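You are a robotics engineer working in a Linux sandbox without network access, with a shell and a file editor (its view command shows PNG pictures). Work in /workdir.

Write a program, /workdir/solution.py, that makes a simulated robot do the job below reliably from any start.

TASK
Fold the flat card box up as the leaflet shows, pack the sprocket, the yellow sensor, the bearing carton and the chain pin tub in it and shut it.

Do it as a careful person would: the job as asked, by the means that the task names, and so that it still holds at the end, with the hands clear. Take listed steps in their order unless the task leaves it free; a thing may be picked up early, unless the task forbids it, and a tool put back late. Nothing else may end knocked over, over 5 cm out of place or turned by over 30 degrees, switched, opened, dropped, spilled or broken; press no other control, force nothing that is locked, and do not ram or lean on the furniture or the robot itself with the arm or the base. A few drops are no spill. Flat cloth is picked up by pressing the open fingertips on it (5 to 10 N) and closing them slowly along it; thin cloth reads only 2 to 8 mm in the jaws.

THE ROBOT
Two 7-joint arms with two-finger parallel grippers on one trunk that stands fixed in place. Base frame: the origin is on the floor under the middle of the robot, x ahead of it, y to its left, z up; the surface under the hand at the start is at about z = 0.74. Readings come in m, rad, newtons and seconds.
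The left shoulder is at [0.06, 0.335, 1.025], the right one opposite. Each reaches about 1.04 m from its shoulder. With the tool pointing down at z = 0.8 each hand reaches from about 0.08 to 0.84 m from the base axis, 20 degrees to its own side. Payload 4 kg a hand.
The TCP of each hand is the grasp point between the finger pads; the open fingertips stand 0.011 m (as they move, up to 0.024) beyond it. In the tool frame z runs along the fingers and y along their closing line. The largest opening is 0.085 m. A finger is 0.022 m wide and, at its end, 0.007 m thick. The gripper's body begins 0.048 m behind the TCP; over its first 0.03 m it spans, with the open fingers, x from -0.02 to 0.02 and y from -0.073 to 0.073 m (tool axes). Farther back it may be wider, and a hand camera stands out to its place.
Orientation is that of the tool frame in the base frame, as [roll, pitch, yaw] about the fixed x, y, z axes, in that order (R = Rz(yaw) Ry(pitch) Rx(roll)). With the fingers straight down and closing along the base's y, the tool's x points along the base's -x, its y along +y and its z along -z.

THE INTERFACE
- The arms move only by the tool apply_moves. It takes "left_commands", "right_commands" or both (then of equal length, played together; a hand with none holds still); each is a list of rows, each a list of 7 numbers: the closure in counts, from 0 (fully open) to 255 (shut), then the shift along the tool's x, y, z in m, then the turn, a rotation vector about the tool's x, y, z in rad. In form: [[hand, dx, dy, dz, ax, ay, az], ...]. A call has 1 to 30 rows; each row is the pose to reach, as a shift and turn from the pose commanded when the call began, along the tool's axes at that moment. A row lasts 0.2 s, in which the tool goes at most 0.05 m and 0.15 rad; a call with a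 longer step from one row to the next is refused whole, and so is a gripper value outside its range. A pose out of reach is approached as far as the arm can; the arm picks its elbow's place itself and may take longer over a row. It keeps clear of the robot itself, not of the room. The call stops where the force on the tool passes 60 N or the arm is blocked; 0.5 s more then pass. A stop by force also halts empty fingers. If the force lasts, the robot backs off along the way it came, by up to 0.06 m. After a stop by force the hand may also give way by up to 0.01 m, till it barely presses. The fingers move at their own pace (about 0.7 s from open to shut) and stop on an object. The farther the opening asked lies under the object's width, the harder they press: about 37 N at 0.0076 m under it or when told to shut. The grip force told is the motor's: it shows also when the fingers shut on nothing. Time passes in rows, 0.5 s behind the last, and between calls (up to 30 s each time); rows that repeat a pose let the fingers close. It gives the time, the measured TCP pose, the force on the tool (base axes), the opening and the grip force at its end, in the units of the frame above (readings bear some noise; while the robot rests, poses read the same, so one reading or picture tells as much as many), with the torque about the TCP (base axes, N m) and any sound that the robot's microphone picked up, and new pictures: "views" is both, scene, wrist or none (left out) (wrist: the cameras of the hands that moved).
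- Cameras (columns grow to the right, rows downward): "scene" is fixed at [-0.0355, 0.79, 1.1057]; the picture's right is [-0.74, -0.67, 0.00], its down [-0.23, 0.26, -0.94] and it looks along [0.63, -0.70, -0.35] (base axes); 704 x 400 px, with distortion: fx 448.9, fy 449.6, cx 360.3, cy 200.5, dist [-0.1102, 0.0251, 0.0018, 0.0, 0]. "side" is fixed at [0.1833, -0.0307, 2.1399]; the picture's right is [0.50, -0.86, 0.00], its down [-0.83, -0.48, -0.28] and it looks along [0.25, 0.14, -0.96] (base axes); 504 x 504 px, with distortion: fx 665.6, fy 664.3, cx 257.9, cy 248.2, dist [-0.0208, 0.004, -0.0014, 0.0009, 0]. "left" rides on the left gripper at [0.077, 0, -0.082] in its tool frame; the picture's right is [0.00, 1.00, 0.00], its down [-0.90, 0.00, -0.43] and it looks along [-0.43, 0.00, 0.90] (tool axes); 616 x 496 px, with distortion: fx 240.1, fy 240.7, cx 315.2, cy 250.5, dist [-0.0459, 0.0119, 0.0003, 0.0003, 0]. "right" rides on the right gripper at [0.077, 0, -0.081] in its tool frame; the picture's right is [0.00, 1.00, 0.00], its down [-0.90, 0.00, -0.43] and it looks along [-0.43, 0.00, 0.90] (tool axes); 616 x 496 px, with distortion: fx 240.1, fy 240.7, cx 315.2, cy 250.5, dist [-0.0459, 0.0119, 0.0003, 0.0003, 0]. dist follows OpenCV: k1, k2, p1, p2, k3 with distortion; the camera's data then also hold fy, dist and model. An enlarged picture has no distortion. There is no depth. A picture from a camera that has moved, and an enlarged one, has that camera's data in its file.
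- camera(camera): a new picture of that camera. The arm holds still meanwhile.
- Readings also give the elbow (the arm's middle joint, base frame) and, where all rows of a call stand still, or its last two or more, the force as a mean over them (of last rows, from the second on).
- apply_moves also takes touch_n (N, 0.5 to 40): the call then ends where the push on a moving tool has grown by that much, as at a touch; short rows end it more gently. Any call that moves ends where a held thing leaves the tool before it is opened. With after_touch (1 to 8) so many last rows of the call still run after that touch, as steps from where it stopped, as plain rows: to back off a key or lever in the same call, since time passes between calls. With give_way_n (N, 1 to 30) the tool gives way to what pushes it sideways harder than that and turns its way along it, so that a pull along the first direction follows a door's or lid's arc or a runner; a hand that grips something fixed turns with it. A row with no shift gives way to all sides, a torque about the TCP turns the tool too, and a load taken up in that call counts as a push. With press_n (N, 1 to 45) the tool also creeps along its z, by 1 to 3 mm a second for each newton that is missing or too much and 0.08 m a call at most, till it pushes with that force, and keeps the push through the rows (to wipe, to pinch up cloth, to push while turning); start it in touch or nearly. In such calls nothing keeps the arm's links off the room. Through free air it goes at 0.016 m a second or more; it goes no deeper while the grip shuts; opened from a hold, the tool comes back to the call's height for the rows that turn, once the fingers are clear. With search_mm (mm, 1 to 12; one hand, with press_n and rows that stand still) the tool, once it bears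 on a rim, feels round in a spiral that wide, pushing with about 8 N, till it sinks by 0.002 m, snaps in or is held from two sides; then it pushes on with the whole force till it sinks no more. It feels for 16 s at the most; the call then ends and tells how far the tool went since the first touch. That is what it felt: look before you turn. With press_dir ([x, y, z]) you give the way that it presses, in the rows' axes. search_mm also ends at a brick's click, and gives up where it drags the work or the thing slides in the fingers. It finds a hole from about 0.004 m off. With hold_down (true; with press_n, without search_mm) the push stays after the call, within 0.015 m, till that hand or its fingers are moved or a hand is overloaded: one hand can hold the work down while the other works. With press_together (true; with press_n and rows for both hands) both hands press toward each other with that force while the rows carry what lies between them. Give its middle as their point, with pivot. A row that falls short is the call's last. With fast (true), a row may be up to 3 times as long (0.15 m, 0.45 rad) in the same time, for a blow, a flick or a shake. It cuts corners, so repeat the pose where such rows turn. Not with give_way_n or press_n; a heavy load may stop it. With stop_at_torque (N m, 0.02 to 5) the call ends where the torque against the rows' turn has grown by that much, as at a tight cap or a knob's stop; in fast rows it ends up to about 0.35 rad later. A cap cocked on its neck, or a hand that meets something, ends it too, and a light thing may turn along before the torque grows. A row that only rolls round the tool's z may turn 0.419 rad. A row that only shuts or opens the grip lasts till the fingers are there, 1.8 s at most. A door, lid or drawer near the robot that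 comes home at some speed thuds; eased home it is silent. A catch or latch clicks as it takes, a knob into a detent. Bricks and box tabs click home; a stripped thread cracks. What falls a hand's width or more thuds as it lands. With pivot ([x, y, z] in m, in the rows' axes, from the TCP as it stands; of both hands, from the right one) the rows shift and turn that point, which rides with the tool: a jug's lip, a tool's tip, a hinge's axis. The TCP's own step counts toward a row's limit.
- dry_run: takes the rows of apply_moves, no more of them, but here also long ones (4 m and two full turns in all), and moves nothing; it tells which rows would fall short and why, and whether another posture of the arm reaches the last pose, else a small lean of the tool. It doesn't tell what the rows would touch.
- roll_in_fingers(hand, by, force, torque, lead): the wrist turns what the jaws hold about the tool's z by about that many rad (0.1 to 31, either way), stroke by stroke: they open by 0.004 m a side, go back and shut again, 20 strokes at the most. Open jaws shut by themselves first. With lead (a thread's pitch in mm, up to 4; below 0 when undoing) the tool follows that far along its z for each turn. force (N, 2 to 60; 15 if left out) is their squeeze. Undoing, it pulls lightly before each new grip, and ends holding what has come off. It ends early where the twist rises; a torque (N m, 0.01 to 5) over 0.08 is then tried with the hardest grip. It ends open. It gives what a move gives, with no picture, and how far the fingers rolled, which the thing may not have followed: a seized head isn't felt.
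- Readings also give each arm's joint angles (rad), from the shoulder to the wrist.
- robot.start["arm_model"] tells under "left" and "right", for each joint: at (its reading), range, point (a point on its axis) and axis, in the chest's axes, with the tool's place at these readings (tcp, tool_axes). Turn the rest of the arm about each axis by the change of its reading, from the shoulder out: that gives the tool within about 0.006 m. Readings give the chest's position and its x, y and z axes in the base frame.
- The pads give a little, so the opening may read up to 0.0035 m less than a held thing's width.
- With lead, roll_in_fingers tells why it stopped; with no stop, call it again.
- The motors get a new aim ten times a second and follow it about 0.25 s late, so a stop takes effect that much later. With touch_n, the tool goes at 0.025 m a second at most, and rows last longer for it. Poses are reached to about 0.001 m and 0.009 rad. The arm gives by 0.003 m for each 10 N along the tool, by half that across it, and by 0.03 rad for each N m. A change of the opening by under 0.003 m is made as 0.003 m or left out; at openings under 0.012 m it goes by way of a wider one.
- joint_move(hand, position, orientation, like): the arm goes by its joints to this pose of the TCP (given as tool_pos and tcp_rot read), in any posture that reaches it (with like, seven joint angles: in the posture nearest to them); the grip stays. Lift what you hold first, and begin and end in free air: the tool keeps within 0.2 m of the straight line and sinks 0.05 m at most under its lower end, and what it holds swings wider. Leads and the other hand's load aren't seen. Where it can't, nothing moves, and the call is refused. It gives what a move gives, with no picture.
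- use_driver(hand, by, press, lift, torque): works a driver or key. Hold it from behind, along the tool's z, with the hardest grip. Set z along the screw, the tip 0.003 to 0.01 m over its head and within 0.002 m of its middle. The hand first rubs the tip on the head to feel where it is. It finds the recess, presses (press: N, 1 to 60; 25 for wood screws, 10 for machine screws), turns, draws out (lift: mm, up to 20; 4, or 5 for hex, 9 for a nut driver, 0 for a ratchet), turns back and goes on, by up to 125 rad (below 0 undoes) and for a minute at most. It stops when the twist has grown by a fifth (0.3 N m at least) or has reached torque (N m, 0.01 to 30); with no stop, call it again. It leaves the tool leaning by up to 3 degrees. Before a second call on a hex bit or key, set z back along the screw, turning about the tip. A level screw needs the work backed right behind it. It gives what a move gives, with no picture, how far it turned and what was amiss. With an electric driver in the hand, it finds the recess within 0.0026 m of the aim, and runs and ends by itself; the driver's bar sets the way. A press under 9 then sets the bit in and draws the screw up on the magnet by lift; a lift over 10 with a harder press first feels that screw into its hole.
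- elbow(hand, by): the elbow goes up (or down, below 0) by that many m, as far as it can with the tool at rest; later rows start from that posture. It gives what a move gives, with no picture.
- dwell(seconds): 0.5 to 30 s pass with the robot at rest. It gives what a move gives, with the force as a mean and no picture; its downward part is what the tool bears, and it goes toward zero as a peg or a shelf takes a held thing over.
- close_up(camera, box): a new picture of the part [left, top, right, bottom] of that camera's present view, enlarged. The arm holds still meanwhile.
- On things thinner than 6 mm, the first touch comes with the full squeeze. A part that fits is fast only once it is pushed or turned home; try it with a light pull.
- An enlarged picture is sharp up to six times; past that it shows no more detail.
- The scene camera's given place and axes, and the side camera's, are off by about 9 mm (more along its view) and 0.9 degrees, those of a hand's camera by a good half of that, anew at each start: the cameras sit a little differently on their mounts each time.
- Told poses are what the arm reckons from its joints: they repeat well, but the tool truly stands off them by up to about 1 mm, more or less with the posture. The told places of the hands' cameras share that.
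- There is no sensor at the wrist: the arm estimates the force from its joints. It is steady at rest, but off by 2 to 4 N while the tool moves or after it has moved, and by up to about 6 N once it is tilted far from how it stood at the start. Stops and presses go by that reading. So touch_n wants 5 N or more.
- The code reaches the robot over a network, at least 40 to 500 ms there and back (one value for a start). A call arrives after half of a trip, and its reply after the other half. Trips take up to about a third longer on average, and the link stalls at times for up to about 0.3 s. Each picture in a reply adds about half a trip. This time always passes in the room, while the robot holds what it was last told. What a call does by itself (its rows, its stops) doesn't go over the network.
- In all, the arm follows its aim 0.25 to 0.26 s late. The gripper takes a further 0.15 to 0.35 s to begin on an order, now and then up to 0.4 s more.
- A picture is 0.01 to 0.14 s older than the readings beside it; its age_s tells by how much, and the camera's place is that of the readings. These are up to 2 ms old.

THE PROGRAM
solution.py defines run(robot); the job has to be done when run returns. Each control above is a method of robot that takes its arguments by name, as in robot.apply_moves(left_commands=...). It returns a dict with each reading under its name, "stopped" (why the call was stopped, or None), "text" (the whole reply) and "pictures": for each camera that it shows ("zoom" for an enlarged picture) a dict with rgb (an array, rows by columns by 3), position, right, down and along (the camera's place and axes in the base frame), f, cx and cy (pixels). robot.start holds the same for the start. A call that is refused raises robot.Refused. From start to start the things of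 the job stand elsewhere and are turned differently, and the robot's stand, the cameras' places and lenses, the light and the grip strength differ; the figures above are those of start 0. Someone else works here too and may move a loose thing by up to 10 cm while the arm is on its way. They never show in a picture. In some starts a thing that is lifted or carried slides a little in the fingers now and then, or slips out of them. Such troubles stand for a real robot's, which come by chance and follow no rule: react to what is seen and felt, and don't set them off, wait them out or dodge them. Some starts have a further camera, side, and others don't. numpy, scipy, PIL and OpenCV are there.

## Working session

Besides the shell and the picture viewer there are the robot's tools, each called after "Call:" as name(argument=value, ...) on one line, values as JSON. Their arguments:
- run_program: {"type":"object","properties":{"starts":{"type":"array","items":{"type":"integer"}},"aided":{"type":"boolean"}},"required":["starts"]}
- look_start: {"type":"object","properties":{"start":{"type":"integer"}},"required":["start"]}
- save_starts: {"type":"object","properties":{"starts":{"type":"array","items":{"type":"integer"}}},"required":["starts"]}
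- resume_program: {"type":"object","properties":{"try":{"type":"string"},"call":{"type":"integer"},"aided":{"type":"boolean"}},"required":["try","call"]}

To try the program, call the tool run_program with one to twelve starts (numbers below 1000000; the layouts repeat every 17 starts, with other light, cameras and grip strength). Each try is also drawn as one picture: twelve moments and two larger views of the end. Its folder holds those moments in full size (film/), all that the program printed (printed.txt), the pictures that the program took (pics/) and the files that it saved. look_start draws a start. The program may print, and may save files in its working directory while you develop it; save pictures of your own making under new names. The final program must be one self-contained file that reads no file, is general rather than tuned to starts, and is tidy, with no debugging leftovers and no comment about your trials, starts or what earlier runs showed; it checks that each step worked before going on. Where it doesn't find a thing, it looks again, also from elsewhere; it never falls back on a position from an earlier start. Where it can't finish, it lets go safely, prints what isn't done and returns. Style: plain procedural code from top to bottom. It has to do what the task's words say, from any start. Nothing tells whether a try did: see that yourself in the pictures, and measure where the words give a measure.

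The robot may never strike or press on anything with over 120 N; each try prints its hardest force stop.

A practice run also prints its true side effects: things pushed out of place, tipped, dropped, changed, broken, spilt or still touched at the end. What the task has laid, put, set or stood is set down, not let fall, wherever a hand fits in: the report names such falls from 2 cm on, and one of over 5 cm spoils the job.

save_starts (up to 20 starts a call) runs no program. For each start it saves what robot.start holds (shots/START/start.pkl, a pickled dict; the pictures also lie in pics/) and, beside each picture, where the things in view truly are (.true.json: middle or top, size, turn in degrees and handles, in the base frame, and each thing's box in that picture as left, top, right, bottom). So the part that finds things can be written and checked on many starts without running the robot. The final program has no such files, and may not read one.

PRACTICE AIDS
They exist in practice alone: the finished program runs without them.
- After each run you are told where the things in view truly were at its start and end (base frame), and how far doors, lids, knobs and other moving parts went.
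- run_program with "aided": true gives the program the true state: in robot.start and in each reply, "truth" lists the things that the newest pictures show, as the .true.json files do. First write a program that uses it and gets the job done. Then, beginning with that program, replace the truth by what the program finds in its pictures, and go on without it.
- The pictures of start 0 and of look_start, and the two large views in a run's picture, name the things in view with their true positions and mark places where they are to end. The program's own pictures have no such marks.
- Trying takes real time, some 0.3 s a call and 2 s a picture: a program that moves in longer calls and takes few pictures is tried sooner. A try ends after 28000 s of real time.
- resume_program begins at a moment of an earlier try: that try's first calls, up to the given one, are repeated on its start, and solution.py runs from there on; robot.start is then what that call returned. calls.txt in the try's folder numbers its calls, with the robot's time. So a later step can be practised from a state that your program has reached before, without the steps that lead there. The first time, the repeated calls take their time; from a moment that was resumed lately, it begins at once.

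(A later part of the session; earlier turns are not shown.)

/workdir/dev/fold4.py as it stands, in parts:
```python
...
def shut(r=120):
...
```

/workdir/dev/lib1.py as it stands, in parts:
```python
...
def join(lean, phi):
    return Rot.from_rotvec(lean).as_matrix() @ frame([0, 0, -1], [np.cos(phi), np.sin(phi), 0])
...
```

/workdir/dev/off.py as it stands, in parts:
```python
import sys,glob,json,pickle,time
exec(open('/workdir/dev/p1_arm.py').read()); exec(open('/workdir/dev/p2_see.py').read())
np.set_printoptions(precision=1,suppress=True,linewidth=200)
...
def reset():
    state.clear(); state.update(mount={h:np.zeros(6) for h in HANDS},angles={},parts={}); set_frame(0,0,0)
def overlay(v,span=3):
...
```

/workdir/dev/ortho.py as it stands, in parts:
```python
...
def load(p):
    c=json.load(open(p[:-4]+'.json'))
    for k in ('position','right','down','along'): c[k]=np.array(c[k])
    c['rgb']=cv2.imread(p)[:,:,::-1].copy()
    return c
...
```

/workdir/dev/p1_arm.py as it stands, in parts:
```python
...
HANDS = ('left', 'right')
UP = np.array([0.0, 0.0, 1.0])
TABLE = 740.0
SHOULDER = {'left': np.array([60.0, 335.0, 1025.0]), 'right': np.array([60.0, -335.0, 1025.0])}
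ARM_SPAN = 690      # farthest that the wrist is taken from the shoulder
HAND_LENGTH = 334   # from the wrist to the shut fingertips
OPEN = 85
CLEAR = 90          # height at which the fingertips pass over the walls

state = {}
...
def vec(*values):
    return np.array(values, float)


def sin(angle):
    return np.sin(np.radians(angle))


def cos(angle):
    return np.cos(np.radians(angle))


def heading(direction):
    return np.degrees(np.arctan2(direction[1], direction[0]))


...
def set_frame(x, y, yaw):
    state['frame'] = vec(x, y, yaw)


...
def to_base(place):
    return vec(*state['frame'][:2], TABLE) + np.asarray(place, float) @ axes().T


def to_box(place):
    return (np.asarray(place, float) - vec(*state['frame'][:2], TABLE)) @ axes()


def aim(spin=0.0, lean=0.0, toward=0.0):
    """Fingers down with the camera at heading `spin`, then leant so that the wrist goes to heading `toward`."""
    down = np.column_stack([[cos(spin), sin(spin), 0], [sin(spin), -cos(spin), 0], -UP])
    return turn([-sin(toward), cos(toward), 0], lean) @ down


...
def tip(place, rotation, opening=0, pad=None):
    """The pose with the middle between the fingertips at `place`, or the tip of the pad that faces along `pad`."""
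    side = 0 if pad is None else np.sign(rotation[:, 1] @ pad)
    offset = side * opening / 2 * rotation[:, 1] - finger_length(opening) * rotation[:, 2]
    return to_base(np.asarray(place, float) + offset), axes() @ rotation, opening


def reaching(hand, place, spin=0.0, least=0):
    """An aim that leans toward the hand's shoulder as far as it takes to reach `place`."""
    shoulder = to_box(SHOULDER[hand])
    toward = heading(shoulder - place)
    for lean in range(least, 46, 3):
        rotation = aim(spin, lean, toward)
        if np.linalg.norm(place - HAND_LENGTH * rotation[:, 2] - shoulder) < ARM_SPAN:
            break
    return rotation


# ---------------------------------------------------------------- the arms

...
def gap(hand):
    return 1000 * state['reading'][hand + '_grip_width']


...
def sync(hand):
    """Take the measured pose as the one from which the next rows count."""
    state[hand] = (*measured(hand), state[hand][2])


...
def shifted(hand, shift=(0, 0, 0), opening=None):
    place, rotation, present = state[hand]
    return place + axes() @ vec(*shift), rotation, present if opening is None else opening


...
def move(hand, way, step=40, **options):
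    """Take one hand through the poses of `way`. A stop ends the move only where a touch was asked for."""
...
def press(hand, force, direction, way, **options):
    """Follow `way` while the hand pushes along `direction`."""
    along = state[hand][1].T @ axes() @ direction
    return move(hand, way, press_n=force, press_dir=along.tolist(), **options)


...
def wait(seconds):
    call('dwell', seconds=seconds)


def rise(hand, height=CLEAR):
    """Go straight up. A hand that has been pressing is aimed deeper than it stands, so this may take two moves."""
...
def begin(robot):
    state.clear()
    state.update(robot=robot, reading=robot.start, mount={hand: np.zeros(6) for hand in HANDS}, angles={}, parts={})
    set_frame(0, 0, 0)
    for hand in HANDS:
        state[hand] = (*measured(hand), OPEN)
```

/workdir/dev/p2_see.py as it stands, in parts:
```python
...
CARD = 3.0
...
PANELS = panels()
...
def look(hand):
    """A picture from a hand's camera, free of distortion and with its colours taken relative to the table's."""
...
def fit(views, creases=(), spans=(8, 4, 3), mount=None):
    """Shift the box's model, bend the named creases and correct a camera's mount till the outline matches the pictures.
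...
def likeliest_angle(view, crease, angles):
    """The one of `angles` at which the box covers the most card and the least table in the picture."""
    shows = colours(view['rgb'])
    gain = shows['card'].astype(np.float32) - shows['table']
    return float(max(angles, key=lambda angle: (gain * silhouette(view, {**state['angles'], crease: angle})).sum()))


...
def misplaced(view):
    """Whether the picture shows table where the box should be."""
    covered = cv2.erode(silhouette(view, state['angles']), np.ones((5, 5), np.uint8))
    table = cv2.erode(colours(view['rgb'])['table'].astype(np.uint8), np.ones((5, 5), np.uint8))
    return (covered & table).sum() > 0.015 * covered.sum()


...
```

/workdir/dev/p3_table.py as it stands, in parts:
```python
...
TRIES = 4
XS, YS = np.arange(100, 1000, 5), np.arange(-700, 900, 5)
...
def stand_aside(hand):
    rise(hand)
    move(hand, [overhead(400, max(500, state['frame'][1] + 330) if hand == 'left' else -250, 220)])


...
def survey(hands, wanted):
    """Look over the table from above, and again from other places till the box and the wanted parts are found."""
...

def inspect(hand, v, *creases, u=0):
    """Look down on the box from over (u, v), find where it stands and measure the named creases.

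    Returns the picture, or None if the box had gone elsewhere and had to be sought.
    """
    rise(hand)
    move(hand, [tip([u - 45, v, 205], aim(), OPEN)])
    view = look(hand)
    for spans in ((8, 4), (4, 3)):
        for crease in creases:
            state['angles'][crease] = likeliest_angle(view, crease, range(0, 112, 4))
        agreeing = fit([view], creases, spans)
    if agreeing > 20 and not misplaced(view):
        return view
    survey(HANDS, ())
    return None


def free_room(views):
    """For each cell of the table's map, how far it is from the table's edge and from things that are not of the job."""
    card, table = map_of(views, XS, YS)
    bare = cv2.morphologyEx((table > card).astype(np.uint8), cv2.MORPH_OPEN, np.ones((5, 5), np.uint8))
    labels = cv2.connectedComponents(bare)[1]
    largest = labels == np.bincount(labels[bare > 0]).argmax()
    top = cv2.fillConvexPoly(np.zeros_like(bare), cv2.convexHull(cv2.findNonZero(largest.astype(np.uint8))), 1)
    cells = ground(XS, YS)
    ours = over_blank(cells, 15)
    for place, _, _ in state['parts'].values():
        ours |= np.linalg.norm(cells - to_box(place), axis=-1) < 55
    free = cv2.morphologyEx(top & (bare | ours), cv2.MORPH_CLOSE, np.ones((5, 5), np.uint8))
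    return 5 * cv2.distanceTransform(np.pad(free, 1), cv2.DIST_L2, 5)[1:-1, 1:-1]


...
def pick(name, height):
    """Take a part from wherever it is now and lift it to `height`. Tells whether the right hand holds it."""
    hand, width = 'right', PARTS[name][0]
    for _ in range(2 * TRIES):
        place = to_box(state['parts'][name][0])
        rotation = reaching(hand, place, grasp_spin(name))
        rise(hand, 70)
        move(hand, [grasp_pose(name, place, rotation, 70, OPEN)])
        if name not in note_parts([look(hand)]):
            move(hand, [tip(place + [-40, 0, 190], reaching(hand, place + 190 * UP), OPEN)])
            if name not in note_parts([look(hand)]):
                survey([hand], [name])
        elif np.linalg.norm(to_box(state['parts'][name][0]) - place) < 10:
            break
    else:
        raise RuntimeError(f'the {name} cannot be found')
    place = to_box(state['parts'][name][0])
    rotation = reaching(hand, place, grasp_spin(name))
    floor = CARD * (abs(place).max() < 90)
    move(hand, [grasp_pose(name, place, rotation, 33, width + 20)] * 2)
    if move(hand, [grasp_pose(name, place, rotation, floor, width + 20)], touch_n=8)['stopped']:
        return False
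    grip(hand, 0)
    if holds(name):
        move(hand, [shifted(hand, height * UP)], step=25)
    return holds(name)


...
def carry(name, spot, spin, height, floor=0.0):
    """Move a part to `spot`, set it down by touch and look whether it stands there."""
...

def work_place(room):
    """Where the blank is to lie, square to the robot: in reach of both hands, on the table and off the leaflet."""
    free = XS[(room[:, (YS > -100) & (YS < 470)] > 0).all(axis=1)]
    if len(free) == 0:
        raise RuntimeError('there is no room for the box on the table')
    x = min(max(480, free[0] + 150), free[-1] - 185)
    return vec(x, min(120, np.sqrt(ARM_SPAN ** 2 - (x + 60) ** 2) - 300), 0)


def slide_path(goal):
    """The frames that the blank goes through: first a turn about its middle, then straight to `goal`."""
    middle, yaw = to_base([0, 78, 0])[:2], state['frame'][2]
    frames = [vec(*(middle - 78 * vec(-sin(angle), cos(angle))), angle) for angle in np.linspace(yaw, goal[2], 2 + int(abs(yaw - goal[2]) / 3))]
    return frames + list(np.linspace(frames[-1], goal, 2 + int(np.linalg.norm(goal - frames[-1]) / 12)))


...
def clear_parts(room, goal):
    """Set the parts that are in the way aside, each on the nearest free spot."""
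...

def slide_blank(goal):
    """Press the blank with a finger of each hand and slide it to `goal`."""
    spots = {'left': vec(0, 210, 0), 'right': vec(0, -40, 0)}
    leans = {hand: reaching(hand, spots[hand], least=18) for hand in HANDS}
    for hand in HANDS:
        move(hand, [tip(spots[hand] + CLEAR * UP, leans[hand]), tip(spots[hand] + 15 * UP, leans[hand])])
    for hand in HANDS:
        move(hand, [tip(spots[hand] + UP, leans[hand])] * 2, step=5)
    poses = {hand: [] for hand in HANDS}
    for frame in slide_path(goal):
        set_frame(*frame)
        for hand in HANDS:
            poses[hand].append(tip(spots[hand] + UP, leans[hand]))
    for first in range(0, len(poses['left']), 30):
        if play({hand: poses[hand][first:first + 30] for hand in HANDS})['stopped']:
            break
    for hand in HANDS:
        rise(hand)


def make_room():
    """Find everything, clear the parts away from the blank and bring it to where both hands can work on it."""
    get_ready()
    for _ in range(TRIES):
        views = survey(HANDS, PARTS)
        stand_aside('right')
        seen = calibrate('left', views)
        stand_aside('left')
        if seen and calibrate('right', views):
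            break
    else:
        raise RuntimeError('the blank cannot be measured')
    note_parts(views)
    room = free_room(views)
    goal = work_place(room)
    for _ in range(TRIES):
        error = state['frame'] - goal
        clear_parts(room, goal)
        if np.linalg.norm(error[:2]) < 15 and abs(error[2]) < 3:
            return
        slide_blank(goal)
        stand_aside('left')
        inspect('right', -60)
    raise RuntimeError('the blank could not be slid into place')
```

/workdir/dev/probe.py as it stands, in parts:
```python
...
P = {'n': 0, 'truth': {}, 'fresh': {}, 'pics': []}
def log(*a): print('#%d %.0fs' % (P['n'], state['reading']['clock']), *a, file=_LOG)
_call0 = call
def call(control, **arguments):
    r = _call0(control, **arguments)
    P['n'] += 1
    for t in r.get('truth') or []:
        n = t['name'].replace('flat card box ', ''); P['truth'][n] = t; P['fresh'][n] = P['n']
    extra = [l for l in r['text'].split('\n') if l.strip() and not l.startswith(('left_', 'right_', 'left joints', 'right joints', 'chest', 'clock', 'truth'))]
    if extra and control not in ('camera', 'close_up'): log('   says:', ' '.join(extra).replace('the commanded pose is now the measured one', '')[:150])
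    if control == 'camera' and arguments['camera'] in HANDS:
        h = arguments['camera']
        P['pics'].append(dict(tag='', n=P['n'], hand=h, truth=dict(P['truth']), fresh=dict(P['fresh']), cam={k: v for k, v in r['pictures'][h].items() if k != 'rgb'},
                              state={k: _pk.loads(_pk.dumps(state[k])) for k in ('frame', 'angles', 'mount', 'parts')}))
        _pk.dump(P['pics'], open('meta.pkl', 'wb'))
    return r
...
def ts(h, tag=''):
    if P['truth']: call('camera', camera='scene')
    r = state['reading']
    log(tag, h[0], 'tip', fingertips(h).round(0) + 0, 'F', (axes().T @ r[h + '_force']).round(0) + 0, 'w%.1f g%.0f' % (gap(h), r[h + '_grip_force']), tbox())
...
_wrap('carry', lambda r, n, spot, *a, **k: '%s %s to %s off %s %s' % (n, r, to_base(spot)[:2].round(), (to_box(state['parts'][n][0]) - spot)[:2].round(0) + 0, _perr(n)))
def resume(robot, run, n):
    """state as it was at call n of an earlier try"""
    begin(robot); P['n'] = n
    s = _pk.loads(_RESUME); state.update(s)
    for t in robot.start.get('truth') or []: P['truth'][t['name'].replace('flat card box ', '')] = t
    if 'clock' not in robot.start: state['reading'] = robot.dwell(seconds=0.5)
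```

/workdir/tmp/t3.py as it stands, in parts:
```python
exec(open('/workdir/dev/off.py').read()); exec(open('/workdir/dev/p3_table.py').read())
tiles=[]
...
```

```bash
cd /workdir; python3 - <<'E'
s=open('dev/probe.py').read()
s=s.replace("""def call(control, **arguments):
    r = _call0""","""_ST = open('states.pkl', 'wb', buffering=0)
def _dump(): _pk.dump((P['n'], {k: v for k, v in state.items() if k not in ('robot',)} | {'reading': {k: v for k, v in state['reading'].items() if k not in ('pictures', 'arm_model', 'truth')}} | {'P': {k: P[k] for k in ('truth', 'fresh')}}), _ST)
def play(poses, _play=play, **options):
    _dump(); P['in'] = 1
    return _play(poses, **options)
def call(control, **arguments):
    if not P.pop('in', 0): _dump()
    r = _call0""")
s=s[:s.index('def resume')]+'''def resume(robot):
    begin(robot); n, s = _pk.loads(_RESUME); P['n'] = n; P.update(s.pop('P')); state.update(s)
'''
open('dev/probe.py','w').write(s)
E
cat > mk <<'E'
#!/usr/bin/env python3
# mk [run call] : dev build ; mk final
import sys,glob,pickle,py_compile
a=sys.argv[1:]
parts=sorted(glob.glob('/workdir/dev/p[0-9]_*.py'))
src=''.join(open(p).read() for p in parts)
if a!=['final']:
    src+=open('/workdir/dev/probe.py').read()
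    if len(a)==2:
        f=open(f'/workdir/runs/{a[0]}/states.pkl','rb'); got=None
        try:
            while True:
                n,s=pickle.load(f)
                if n==int(a[1]): got=(n,s)
        except EOFError: pass
        assert got; src+='_RESUME = %r\n'%pickle.dumps(got)
    if a!=['probe']: src+=open('/workdir/dev/r1.py').read()
open('/workdir/solution.py','w').write(src); py_compile.compile('/workdir/solution.py',doraise=True); print('ok')
E
python3 - <<'E'
s=open('/workdir/dev/p1_arm.py').read()
old=s[s.index('def reaching'):s.index('# ---------------------------------------------------------------- the arms')]
new='''def reaching(hand, place, spin=0.0):
    """An aim that leans toward or away from the hand's shoulder as far as it takes to reach `place`."""
    shoulder = to_box(SHOULDER[hand])
    for lean in sorted(range(-45, 46, 3), key=abs):
        rotation = aim(spin, lean, heading(shoulder - place))
        if ARM_SPAN[0] < np.linalg.norm(place - HAND_LENGTH * rotation[:, 2] - shoulder) < ARM_SPAN[1]:
            break
    return rotation


'''
s=s.replace(old,new).replace("ARM_SPAN = 690      # farthest that the wrist is taken from the shoulder","ARM_SPAN = (265, 690)   # nearest and farthest that the wrist is taken from the shoulder").replace("HAND_LENGTH = 334   #","HAND_LENGTH = 334       #").replace("CLEAR = 90          #","CLEAR = 90              #")
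open('/workdir/dev/p1_arm.py','w').write(s)
s=open('/workdir/dev/p3_table.py').read()
s=s.replace("ARM_SPAN ** 2","ARM_SPAN[1] ** 2").replace("reaching(hand, spots[hand], least=18)","reaching(hand, spots[hand])")
open('/workdir/dev/p3_table.py','w').write(s)
E
cat > dev/r1.py <<'E'
def slide(goal, spots, w, z, k=1):
    leans = {hand: reaching(hand, spots[hand]) for hand in HANDS}
    for hand in HANDS:
        rise(hand); move(hand, [tip(spots[hand] + CLEAR * UP, leans[hand], w), tip(spots[hand] + 15 * UP, leans[hand], w)])
    low = {h: z + 11 * abs(leans[h][2, 0]) + 6 * abs(leans[h][2, 1]) for h in HANDS}
    for hand in HANDS:
        move(hand, [tip(spots[hand] + low[hand] * UP, leans[hand], w)] * 2, step=5); ts(hand, 'down')
    poses = {hand: [] for hand in HANDS}
    for frame in np.linspace(state['frame'], goal, 12 * k):
        set_frame(*frame)
        for hand in HANDS: poses[hand].append(tip(spots[hand] + low[hand] * UP, leans[hand], w))
    play(poses)
    for hand in HANDS: ts(hand, 'end')
    for hand in HANDS: rise(hand)
    stand_aside('left'); inspect('right', -60)
def run(robot):
    begin(robot); set_frame(509.5, 85.4, -6.1); P['n'] = 111
    state['mount'] = {'left': vec(-2.5, -1.5, 3.7, -0.1, 0.3, -0.2), 'right': vec(3, 1.9, -6.2, 0, 0.2, -0.1)}
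    ends = {'left': vec(0, 330, 0), 'right': vec(0, -168, 0)}
    slide(state['frame'] + (0, 60, 0), ends, 0, -1)
    slide(state['frame'] + (0, 0, 15), ends, 0, -1)
    slide(state['frame'] + (0, 0, -15), ends, 40, -1)
    slide(state['frame'] + (0, 0, 15), ends, 0, 1.5)
E
./mk
```

```text
ok
```

Call:
resume_program(try="037_start29", call=111, aided=true)

```text
start 29: the program ran to its end; ended at 252 s after 57 calls; force stops 0; side effects: none; picture: runs/038_start29/film.png
truly, at the start (base frame, m): flat card box middle [0.586, 0.368, 0.741], turned -31.0 degrees; sprocket middle [0.463, 0.122, 0.752], turned -173.0 degrees; flat card box inside top [0.587, 0.369, 0.743], turned -31.0 degrees; yellow sensor middle [0.497, -0.22, 0.75], turned -152.0 degrees; bearing carton middle [0.522, 0.033, 0.75], turned -41.0 degrees; chain pin tub middle [0.601, -0.07, 0.753], turned 93.0 degrees; flat card box left side middle [0.487, 0.427, 0.741], turned to 0.0 degrees (shut 90.0, open 0.0); flat card box back wall middle [0.645, 0.467, 0.741], turned to -0.0 degrees (shut 90.0, open 0.0); flat card box left back ear middle [0.546, 0.526, 0.741], turned to 0.0 degrees (shut 90.0, open 0.0); flat card box front wall middle [0.527, 0.269, 0.741], turned to -0.0 degrees (shut 90.0, open 0.0); flat card box right side middle [0.685, 0.309, 0.741], turned to 0.0 degrees (shut 90.0, open 0.0); flat card box left front ear middle [0.427, 0.326, 0.741], turned to -0.0 degrees (shut 90.0, open 0.0); flat card box wall top middle [0.513, 0.245, 0.741], turned to -0.0 degrees (shut 90.0, open 0.0); flat card box right back ear middle [0.744, 0.408, 0.741], turned to 0.0 degrees (shut 90.0, open 0.0); flat card box inner wall middle [0.499, 0.222,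 0.741], turned to 0.0 degrees (shut 90.0, open 0.0); flat card box lid middle [0.702, 0.562, 0.741], turned to 0.0 degrees (shut 90.0, open 0.0)
truly, at the end (base frame, m): flat card box middle [0.521, 0.141, 0.742], turned 1.0 degrees; sprocket middle [0.415, -0.28, 0.752], turned -174.0 degrees; flat card box inside top [0.521, 0.142, 0.743], turned 1.0 degrees; yellow sensor middle [0.497, -0.22, 0.75], turned -152.0 degrees; bearing carton middle [0.705, -0.21, 0.75], turned -31.0 degrees; chain pin tub middle [0.603, -0.211, 0.753], turned 93.0 degrees; flat card box front wall middle [0.523, 0.025, 0.742], turned to -0.0 degrees (shut 90.0, open 0.0); flat card box left front ear middle [0.407, 0.021, 0.742], turned to 0.1 degrees (shut 90.0, open 0.0); flat card box wall top middle [0.523, -0.003, 0.742], turned to -0.1 degrees (shut 90.0, open 0.0); flat card box left side middle [0.405, 0.139, 0.742], turned to 0.2 degrees (shut 90.0, open 0.0); flat card box inner wall middle [0.523, -0.03, 0.741], turned to 0.1 degrees (shut 90.0, open 0.0); flat card box lid flap middle [0.516, 0.473, 0.741], turned to 0.0 degrees (shut 90.0, open 0.0); flat card box left lid wing middle [0.412, 0.368, 0.742], turned to 0.9 degrees (shut 90.0, open 0.0); flat card box right front ear middle [0.638, 0.025, 0.742], turned to 0.1 degrees (shut 90.0, open 0.0); flat card box right side middle [0.637, 0.142, 0.742], turned to 0.2 degrees (shut 90.0, open 0.0); flat card box back wall middle [0.519, 0.256, 0.741], turned to 0.0 degrees (shut 90.0, open 0.0)
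truly, parts that move: flat card box left side turns from 90 (shut) to 0 (open) degrees: 0 at the start, 0 to 0.3 on the way, 0.2 at the end; flat card box back wall turns from 90 (shut) to 0 (open) degrees: -0 at the start, -0.1 to -0 on the way, 0 at the end; flat card box left back ear turns from 90 (shut) to 0 (open) degrees: 0 at the start, 0 to 0.4 on the way, 0.4 at the end; flat card box front wall turns from 90 (shut) to 0 (open) degrees: -0 at the start, -0 to 0.1 on the way, -0 at the end; flat card box right side turns from 90 (shut) to 0 (open) degrees: 0 at the start, 0 to 0.2 on the way, 0.2 at the end; flat card box left front ear turns from 90 (shut) to 0 (open) degrees: -0 at the start, -0 to 0.1 on the way, 0.1 at the end; flat card box wall top turns from 90 (shut) to 0 (open) degrees: -0 at the start, -0.1 to 0.1 on the way, -0.1 at the end; flat card box right back ear turns from 90 (shut) to 0 (open) degrees: 0 at the start, 0 to 0.1 on the way, 0.1 at the end
```

```bash
cd /workdir; ./lg
```

```text
== runs/038_start29
#115 191s down l tip [-1 331 3] F [-4 0 8] w0.0 g25 err[-1 2] y0.1 true: NW=0.9
#117 193s down r tip [-1 -168 3] F [-1 1 7] w0.0 g25 err[-1 2] y0.1 true:
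#119 196s end l tip [1 329 2] F [0 -2 8] w0.0 g24 err[2 -8] y0.1 true:
#120 196s end r tip [1 -169 3] F [-1 -3 8] w0.0 g25 err[2 -8] y0.1 true:
#125 202s inspect r ok [510.4 135.8 -5.9] err[-1 1] y-0.1 true:
#129 208s down l tip [0 331 2] F [-4 0 8] w0.0 g25 err[-1 1] y-0.1 true:
#131 210s down r tip [0 -169 3] F [-3 -2 8] w0.0 g24 err[-1 1] y-0.1 true:
#133 213s end l tip [3 331 2] F [2 2 7] w0.0 g25 err[4 3] y-4.1 true:
#134 213s end r tip [0 -168 3] F [-2 1 8] w0.0 g25 err[4 3] y-4.1 true:
#139 218s inspect r ok [514.1 137.6 4.9] err[0 1] y0.1 true:
#143 224s down l tip [0 330 2] F [-3 1 8] w40.8 g0 err[0 1] y0.1 true:
#145 225s down r tip [0 -168 3] F [-3 -1 9] w40.0 g1 err[0 1] y0.1 true:
#147 228s end l tip [-2 331 2] F [-5 1 9] w40.8 g1 err[0 2] y3.1 true:
#148 228s end r tip [3 -167 4] F [3 1 8] w40.0 g0 err[0 2] y3.1 true:
#154 235s inspect r ok [514.3 137.5 -7.4] err[0 2] y-0.6 true:
#158 241s down l tip [0 331 2] F [-1 1 3] w0.0 g25 err[0 2] y-0.6 true:
#160 242s down r tip [0 -168 3] F [-1 0 4] w0.0 g25 err[-1 1] y-0.6 true:
#162 246s end l tip [0 331 2] F [2 1 3] w0.0 g25 err[7 3] y-6.6 true:
#163 246s end r tip [-1 -167 3] F [-1 0 6] w0.0 g25 err[7 3] y-6.6 true:
#168 252s inspect r ok [521.7 138.3 1 ] err[-1 3] y-0.0 true:
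```

```bash
cd /workdir; python3 - <<'E'
s=open('dev/p3_table.py').read()
def sub(a,b,new):
    global s
    s=s[:s.index(a)]+new+s[s.index(b):]
sub('def inspect','def free_room','''def inspect(hand, v, *creases, height=205):
    """Look down on the box from over `v`, find where it stands and measure the named creases.

    Returns False if the box had gone elsewhere and had to be sought.
    """
    rise(hand)
    move(hand, [tip([-45, v, height], aim(), OPEN)])
    view = look(hand)
    state['loose'] |= set(creases)
    for spans in ((8, 4), (4, 3)):
        for crease in creases:
            state['angles'][crease] = likeliest_angle(view, crease, range(0, 112, 4))
        agreeing = fit([view], sorted(state['loose']), spans)
    if agreeing > 20 and not misplaced(view):
        return True
    survey(HANDS, ())
    return False


''')
sub('def work_place','def slide_path','''def room_at(room, places):
    return room[np.searchsorted(XS[:-1], places[..., 0]), np.searchsorted(YS[:-1], places[..., 1])]


def work_place(room):
    """Where the blank is to lie, square to the robot: on the table, off the leaflet and in reach of both hands."""
    middles = np.stack(np.meshgrid(np.arange(400, 600, 5), np.arange(0, 200, 5), [TABLE]), axis=-1).reshape(-1, 3)
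    corners = [(-135, -147), (-135, 143), (-125, 290), (0, -200), (165, -147), (165, 0), (165, 143), (150, 235), (135, 290), (80, 350)]
    cramped = sum(np.maximum(0, 20 - room_at(room, middles + [u, v, 0])) for u, v in corners)
    too_near = ARM_SPAN[0] - 10 - np.linalg.norm(middles + [-146, 235, HAND_LENGTH] - SHOULDER['left'], axis=1)
    too_far = np.linalg.norm(middles + [120, -35, HAND_LENGTH] - SHOULDER['right'], axis=1) - ARM_SPAN[1]
    cost = cramped + 3 * np.maximum(0, np.maximum(too_near, too_far)) + np.linalg.norm(middles - [480, 130, TABLE], axis=1) / 10
    return vec(*middles[cost.argmin(), :2], 0)


''')
sub('def slide_blank','def make_room','''def slide_blank(room, goal):
    """Press the two ends of the blank, where the table bears them, and slide it toward `goal`."""
    ends = {'left': [vec(u, v, 0) for v in (325, 290, 250, 200) for u in (0, 55, -55)],
            'right': [vec(u, v, 0) for v in (-160, -115, -60) for u in (0, 55, -55)]}
    touches = {}
    for hand in HANDS:
        spot = max(ends[hand], key=lambda end: min(20, room_at(room, to_base(end))))
        rotation = reaching(hand, spot)
        touches[hand] = spot + (11 * abs(rotation[2, 0]) + 6 * abs(rotation[2, 1]) - 3.5) * UP, rotation
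        rise(hand)
        move(hand, [tip(spot + CLEAR * UP, rotation), tip(spot + 18 * UP, rotation)])
    for hand in HANDS:
        move(hand, [tip(*touches[hand])], step=5)
    poses = {hand: [] for hand in HANDS}
    for frame in slide_path(goal):
        set_frame(*frame)
        for hand in HANDS:
            poses[hand].append(tip(*touches[hand]))
    for first in range(0, len(poses['left']), 30):
        if play({hand: poses[hand][first:first + 30] for hand in HANDS})['stopped']:
            break
    for hand in HANDS:
        rise(hand)


''')
s=s.replace('''    for _ in range(TRIES):
        error = state['frame'] - goal
        clear_parts(room, goal)
        if np.linalg.norm(error[:2]) < 15 and abs(error[2]) < 3:
            return
        slide_blank(goal)
        stand_aside('left')
        inspect('right', -60)
''','''    for _ in range(2 * TRIES):
        clear_parts(room, goal)
        if (abs(state['frame'] - goal) < (6, 12, 2)).all():
            return
        slide_blank(room, goal)
        inspect('right', -20)
''')
open('dev/p3_table.py','w').write(s)
s=open('dev/p1_arm.py').read()
s=s.replace("angles={}, parts={})","angles={}, loose=set(), parts={})")
open('dev/p1_arm.py','w').write(s)
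E
sed -i "s/angles={},parts={}); set_frame/angles={},parts={},loose=set()); set_frame/" dev/off.py
cat > dev/p4_fold.py <<'E'

# ---------------------------------------------------------------- folding

def other(hand):
    return HANDS[1 - HANDS.index(hand)]


def hold_down(hand, spot, lean, toward, v, *creases, force=40):
    """Hold the card down at `spot` with a leaning hand, and look at the box from over `v` with the other."""
    rotation = aim(0, lean, toward)
    for _ in range(TRIES):
        rise(hand)
        move(hand, [tip([*spot, CLEAR], rotation), tip([*spot, 12], rotation)])
        press(hand, force, -UP, [shifted(hand)] * 4, hold_down=True)
        if inspect(other(hand), v, *creases):
            return
    raise RuntimeError('the box is not where the hands expect it')


def on_flap(flap, distance, height):
    """The pose with the tip of the outer finger's pad at `distance` out from a flap's crease and at `height`."""
    crease, out, _, opening, lean = flap
    return tip(crease + distance * out + height * UP, aim(90 * abs(out[0]), lean, heading(out)), opening, pad=-out)


def lift_edge(hand, flap, angle):
    """Press a rubber pad against the edge of a flat flap and take it up by `angle`, so that it stays a little open."""
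    _, out, width, _, _ = flap
    move(hand, [on_flap(flap, width + 7, CLEAR), on_flap(flap, width + 7, 5)])
    move(hand, [on_flap(flap, width + 7, -1), on_flap(flap, width + 2, 0), on_flap(flap, width - 4.5, 0)], step=4)
    arc = [shifted(hand, width * (sin(a) * UP - (1 - cos(a)) * out)) for a in np.arange(3, angle + 1, 3)]
    press(hand, 15, -out, [shifted(hand)] * 6 + arc)
    wait(1.5)
    move(hand, [on_flap(flap, width + 12, width * sin(angle))])
    sync(hand)


def push_over(hand, flap, angle, seconds):
    """Get under the edge of a flap that stands a little open and bend it to `angle` for a while, as card springs back."""
    width = flap[2]
    radius = width - 9
    move(hand, [on_flap(flap, width + 12, 45), on_flap(flap, width + 12, 2)])
    up = [on_flap(flap, width * cos(a) - 1, np.clip(width * sin(a) - 10, 2, radius)) for a in range(15, 80, 10)]
    over = [on_flap(flap, radius * cos(a) + 1.5 * sin(a), 1.5 + radius * sin(a) - 1.5 * cos(a)) for a in np.linspace(85, angle, 6)]
    move(hand, up + over, step=12)
    wait(seconds)
    move(hand, over[::-1] + [on_flap(flap, 20, radius), on_flap(flap, 20, CLEAR)], step=20)


def fold_flap(name, along, width, hold, over, seconds, least):
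    """Stand a flap up with the left hand while the right one holds the card down beside it."""
    _, crease, out, _ = PANELS[name]
    flap = (vec(crease[0], crease[1] + along, 0), out, width, 56, 6)
    v = max(60, min(flap[0][1] + 25, 270))
    for attempt in range(TRIES):
        hold_down('right', *hold, v, name)
        if state['angles'][name] < least - 20:
            lift_edge('left', flap, 39)
        else:
            move('left', [on_flap(flap, width + 12, CLEAR)])
        push_over('left', flap, over + 3 * attempt, seconds)
        if inspect('left', v, name) and state['angles'][name] >= least:
            return
    raise RuntimeError(f'the {name} does not stay up')


def fold_ear(hand, side, end):
    """Sweep an ear in with the inner finger and run on along the wall, which bends the ear right back."""
    def at(u, v, z=16):
        return tip([side * u, end * v, z], aim(90), 27, pad=vec(-side, 0, 0))

    move(hand, [at(145, 135, CLEAR), at(145, 135, 30), at(145, 135)])
    move(hand, [at(97.5, 128), at(97.5, 38)], step=12)
    wait(2.5)
    move(hand, [at(97.5, 104), at(98, 112, 30), at(98, 112, CLEAR)], step=20)


def fold_ears(hand, end):
    """Fold in the two ears at the back (end 1) or at the front (end -1)."""
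    ears = {side: f'{name} {"back" if end > 0 else "front"} ear' for side, name in ((-1, 'near'), (1, 'far'))}
    stand_aside(hand)
    hold_down(other(hand), (0, -115 * end), 30, -90 * end, 50 * end, force=30)
    for _ in range(TRIES):
        for side, ear in ears.items():
            if state['angles'].get(ear, 0) < 55:
                fold_ear(hand, side, end)
                state['angles'][ear] = 86
        if not inspect(hand, 50 * end, *ears.values()):
            hold_down(other(hand), (0, -115 * end), 30, -90 * end, 50 * end, force=30)
        elif min(state['angles'][ear] for ear in ears.values()) >= 55:
            return
    raise RuntimeError('the ears do not stay folded in')


def at_front(inward, height, lean, opening, pad=None):
    """A pose of the right hand at `inward` from the front wall's crease, with the wrist leant out by `lean`."""
    return tip([0, inward - 91.5, height], aim(0, lean, -90), opening, pad)


def raise_front():
    """Lift the front flap, pinch it by its upper part and carry it up, which bends all three of its creases."""
    hand, inward = 'right', vec(0, 1, 0)
    lift_edge(hand, (vec(0, -141, 0), -inward, 50.5, 42, 8), 51)
    move(hand, [at_front(-112, 30, 8, 42, inward), at_front(-112, 6, 8, 42, inward)])
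    move(hand, [at_front(-98, 6, 8, 42, inward), at_front(-88, 18, 8, 42, inward), at_front(-72, 29, 0, 42, inward)], step=12)
    move(hand, [at_front(-51, 27, 0, 0)] * 6)
    way = []
    for part in np.linspace(0, 1, 12)[1:]:
        wall, top, lean = 5 + 83 * part, 40 * part - 25, 20 * part
        way.append(at_front(-47.8 * cos(wall) + 7 * sin(top) + 15 * sin(lean),
                            1.5 + 47.8 * sin(wall) + 7 * cos(top) + 15 * cos(lean), -lean, 0))
    move(hand, way)
    pinched = gap(hand) > 1
    wait(6)
    move(hand, [shifted(hand, opening=42)] * 4 + [at_front(-30, 75, 0, 42), at_front(-35, 115, 0, 42), at_front(-110, 115, 15, 42)], step=25)
    sync(hand)
    return pinched


def roll_front():
    """Roll the inner wall over the ears and squeeze it home between the fingers. Tells whether the two walls met."""
    hand, outward = 'right', vec(0, -1, 0)
    move(hand, [at_front(-90, 110, 15, 52, outward), at_front(-90, 70, 15, 52, outward)])
    move(hand, [at_front(*place, 15, 52, outward) for place in ((-60, 70), (-30, 82), (-10, 90), (10, 88), (28, 76), (38, 62), (41, 50))], step=12)
    move(hand, [at_front(44, 38, 15, 48, outward)] * 3 + [at_front(41, 29, 10, 44, outward)] * 3 + [at_front(35, 21, 5, 37, outward)] * 6
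         + [at_front(13, 15, 0, 29)] * 6 + [at_front(8.5, 16, 0, 20)] * 6 + [at_front(3.5, 17, 0, 0)] * 6, step=8)
    ts(hand, 'shut')
    for most in (12, 16, 20):
        if gap(hand) > 12:
            move(hand, [at_front(8, 17, lean, 0) for lean in range(4, most + 1, 4) for _ in range(6)])
            move(hand, [at_front(4, 17, lean, 0) for lean in (most / 2, 0) for _ in range(6)])
            ts(hand, 'rocked')
    met = 6 < gap(hand) <= 12
    move(hand, [at_front(3.5, 17, 0, 30)] * 4 + [at_front(3.5, CLEAR, 0, 30)])
    return met


def seat_tabs():
    """Press on the doubled wall so that its tabs go into the floor's slots. Tells whether they were heard to."""
    move('right', [tip([0, -86.5, CLEAR], aim())] * 4 + [tip([0, -86.5, 56], aim())])
    reply = press('right', 30, -UP, [shifted('right')] * 10)
    ts('right', 'seat')
    rise('right')
    return 'click' in reply['text']


def fold_front():
    stand_aside('right')
    hold_down('left', (0, 55), 22, 90, -90)
    ts('right', 'front'); p = raise_front(); ts('right', 'raised %s' % p)
    p = roll_front(); ts('right', 'rolled %s' % p)
    p = seat_tabs(); log(p)
    state['angles'].update({'front wall': 90, 'wall top': 80, 'inner wall': 100, 'near side': 90, 'far side': 90,
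                            'near front ear': 90, 'far front ear': 90, 'near back ear': 86, 'far back ear': 86})
    state['loose'].clear()
    inspect('right', -50, 'front wall')
    state['loose'].clear()


def raise_lid():
    """Carry the lid up by its near wing, which bends the back wall's crease and leaves the lid half open."""
    def at(angle, opening=0, off=20, along=143.5):
        place = [-84.5, 91.5 + along * cos(angle) - off * sin(angle), 1.5 + along * sin(angle) + off * cos(angle)]
        return tip(place, aim(90, 45 - angle, 90), opening)

    hand = 'left'
    for _ in range(TRIES):
        hold_down('right', (55, 5), 20, -90, 200)
        move(hand, [at(0, 30, 90, 200), at(0, 30)])
        move(hand, [at(0)] * 5)
        ts(hand, 'pinch')
        move(hand, [at(angle) for angle in range(4, 85, 4)])
        ts(hand, 'carry')
        wait(8)
        move(hand, [at(angle) for angle in (70, 60, 50, 42)] + [at(42, 30)] * 4 + [at(42, 30, 75)])
        sync(hand)
        rise(hand, 250)
        state['loose'].add('lid')
        if inspect(hand, 170, 'back wall', height=260) and state['angles']['back wall'] > 22:
            return
    raise RuntimeError('the lid does not stay up')


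def fold_box():
    stand_aside('left')
    fold_flap('near side', 10, 48, ((60, 0), 40, -70), 152, 12, 80)
    stand_aside('left')
    fold_flap('far side', 10, 48, ((-55, 0), 40, -90), 152, 12, 80)
    fold_ears('left', 1)
    fold_ears('right', -1)
    fold_front()
    stand_aside('left')
    fold_flap('near wing', 235, 40, ((55, 220), 40, -100), 158, 12, 88.5)
    stand_aside('left')
    fold_flap('far wing', 235, 40, ((-50, 220), 40, -100), 158, 12, 88.5)
    stand_aside('left')
    fold_flap('tuck', 0, 40, ((0, 190), 35, -100), 115, 8, 55)
    stand_aside('left')
    raise_lid()


# ---------------------------------------------------------------- packing and shutting

# for each part: where it goes in the box, and a spin of the hand that leaves room for the fingers there
LAYOUT = {'sprocket': ((-39, -34), -45), 'yellow sensor': ((40, -38), 0),
          'bearing carton': ((-34, 40), 90), 'chain pin tub': ((40, 38), -45)}


def pack():
    stand_aside('left')
    for name, (spot, spin) in LAYOUT.items():
        if not any(inspect('right', -30) and carry(name, vec(*spot, 0), spin, 65, CARD) for _ in range(TRIES)):
            raise RuntimeError(f'the {name} is not in the box')


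def behind_lid(angle, radius=120):
    """The left fingers against the back of the lid, which is bent by `angle` from the upright back wall."""
    return tip([0, 102.5 - radius * sin(angle) + 1.5 * cos(angle), 49.5 + radius * cos(angle) + 1.5 * sin(angle)], aim(90))


def on_tuck(gape, bend, radius=33):
    """The right fingers against the tuck, bent by `bend`, while the lid is `gape` short of shut."""
    v = 91.5 - 170.5 * cos(gape) - radius * cos(bend - gape) - 1.5 * sin(bend - gape)
    z = 49.5 + 170.5 * sin(gape) - radius * sin(bend - gape) + 1.5 * cos(bend - gape)
    return tip([0, v - 3.3, z + 5.6], aim(0, 60, -90))


def shut_lid():
    """The left hand swings the lid over while the right one first backs the box and then steers the tuck in."""
    low = aim(0, 60, -90)
    move('right', [tip([0, -125, CLEAR], low), tip([0, -125, 33], low), tip([0, -97.5, 33], low)])
    rise('left', 220)
    move('left', [tip([0, 335, 220], aim(90)), tip([0, 335, 50], aim(90))])
    move('left', [tip([0, 103.5 + 218 * cos(a), 218 * sin(a) - 50 + a / 5], aim(90)) for a in range(25, 91, 5)], step=20)
    move('left', [behind_lid(a, np.interp(a, [0, 60], [140, 120])) for a in range(5, 69, 7)], step=12)
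    ts('left', 'shut 68')
    move('right', [shifted('right', (0, -25, 5)), tip([0, -125, 88], low)])
    move('right', [on_tuck(22, bend) for bend in range(50, 103, 13)], step=8)
    ts('right', 'tuck')
    gapes = np.linspace(22, 12, 8)
    play({'left': [behind_lid(90 - gape) for gape in gapes],
          'right': [on_tuck(gape, 102, np.interp(gape, [12, 22], [27, 33])) for gape in gapes]})
    ts('right', 'in')
    move('right', [shifted('right', (0, -40, 10))], step=8)
    move('left', [behind_lid(angle) for angle in (82, 86, 90)], step=4)
    ts('left', 'down')
    wait(5)
    move('left', [shifted('left', 60 * UP)], step=10)


def shut_box():
    for _ in range(TRIES):
        inspect('right', -30, height=260)
        shut_lid()
        stand_aside('right')
        state['angles'].update({'back wall': 88, 'tuck': 87})
        state['loose'].clear()
        rise('left', 250)
        wait(5)
        if inspect('left', 0, 'lid', height=260) and state['angles']['lid'] > 88:
            stand_aside('left')
            return
    raise RuntimeError('the lid does not stay shut')

E
cat > dev/r1.py <<'E'
def run(robot):
    begin(robot)
    try:
        make_room(); fold_box(); pack(); shut_box()
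    except RuntimeError as e: log('FAILED', e)
E
./mk
```

```text
ok
```

Call:
run_program(starts=[22], aided=true)

```text
start 22: the program ran to its end; ended at 829 s after 394 calls; force stops 0; side effects: sprocket was let fall 4 cm into its place; picture: runs/039_start22/film.png
truly, at the start (base frame, m): flat card box middle [0.459, 0.078, 0.741], turned 40.0 degrees; sprocket middle [0.337, -0.108, 0.752], turned 111.0 degrees; flat card box inside top [0.458, 0.079, 0.743], turned 40.0 degrees; yellow sensor middle [0.39, -0.355, 0.75], turned -165.0 degrees; bearing carton middle [0.567, -0.165, 0.75], turned 2.0 degrees; chain pin tub middle [0.33, -0.222, 0.753], turned -44.0 degrees; flat card box back wall middle [0.384, 0.167, 0.741], turned to -0.0 degrees (shut 90.0, open 0.0); flat card box right side middle [0.548, 0.153, 0.741], turned to 0.0 degrees (shut 90.0, open 0.0); flat card box left side middle [0.371, 0.004, 0.741], turned to 0.0 degrees (shut 90.0, open 0.0); flat card box front wall middle [0.534, -0.01, 0.741], turned to -0.0 degrees (shut 90.0, open 0.0); flat card box right back ear middle [0.473, 0.241, 0.741], turned to 0.0 degrees (shut 90.0, open 0.0); flat card box left back ear middle [0.297, 0.092, 0.741], turned to 0.0 degrees (shut 90.0, open 0.0); flat card box wall top middle [0.551, -0.031, 0.741], turned to -0.0 degrees (shut 90.0, open 0.0); flat card box right front ear middle [0.623, 0.063, 0.741], turned to -0.0 degrees (shut 90.0, open 0.0); flat card box left front ear middle [0.447, -0.086, 0.741], turned to -0.0 degrees (shut 90.0, open 0.0); flat card box inner wall middle [0.569, -0.052, 0.741], turned to 0.0 degrees (shut 90.0, open 0.0)
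truly, at the end (base frame, m): flat card box middle [0.512, 0.176, 0.741], turned 3.0 degrees; sprocket middle [0.472, 0.129, 0.755], turned 64.0 degrees; flat card box inside top [0.512, 0.178, 0.743], turned 3.0 degrees; yellow sensor middle [0.543, 0.138, 0.753], turned 93.0 degrees; bearing carton middle [0.47, 0.212, 0.753], turned 92.0 degrees; chain pin tub middle [0.544, 0.21, 0.756], turned -86.0 degrees; flat card box lid flap middle [0.509, 0.239, 0.958], turned to 40.6 degrees (shut 90.0, open 0.0); flat card box left lid wing middle [0.421, 0.253, 0.862], turned to 89.3 degrees (shut 90.0, open 0.0); flat card box lid middle [0.507, 0.276, 0.863], turned to 52.5 degrees (shut 90.0, open 0.0); flat card box right lid wing middle [0.595, 0.261, 0.862], turned to 89.1 degrees (shut 90.0, open 0.0); flat card box left side middle [0.418, 0.172, 0.766], turned to 84.2 degrees (shut 90.0, open 0.0); flat card box inner wall middle [0.517, 0.065, 0.794], turned to 70.5 degrees (shut 90.0, open 0.0); flat card box left back ear middle [0.441, 0.262, 0.768], turned to 87.6 degrees (shut 90.0, open 0.0); flat card box left front ear middle [0.451, 0.085, 0.768], turned to 90.0 degrees (shut 90.0, open 0.0); flat card box back wall middle [0.507, 0.282, 0.76], turned to 51.6 degrees (shut 90.0, open 0.0); flat card box wall top middle [0.517, 0.047, 0.777], turned to 30.1 degrees (shut 90.0, open 0.0)
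truly, parts that move: flat card box back wall turns from 90 (shut) to 0 (open) degrees: -0 at the start, -0.6 to 74.4 on the way, 51.6 at the end; flat card box right side turns from 90 (shut) to 0 (open) degrees: 0 at the start, 0 to 139.2 on the way, 81.6 at the end; flat card box left side turns from 90 (shut) to 0 (open) degrees: 0 at the start, 0 to 140.9 on the way, 84.2 at the end; flat card box front wall turns from 90 (shut) to 0 (open) degrees: -0 at the start, -0.1 to 94.3 on the way, 41.6 at the end; flat card box right back ear turns from 90 (shut) to 0 (open) degrees: 0 at the start, -9.8 to 158.2 on the way, 86.5 at the end; flat card box left back ear turns from 90 (shut) to 0 (open) degrees: 0 at the start, -13.3 to 158 on the way, 87.6 at the end; flat card box wall top turns from 90 (shut) to 0 (open) degrees: -0 at the start, -0.3 to 57.9 on the way, 30.1 at the end; flat card box right front ear turns from 90 (shut) to 0 (open) degrees: -0 at the start, -9.8 to 108.4 on the way, 77.3 at the end
```

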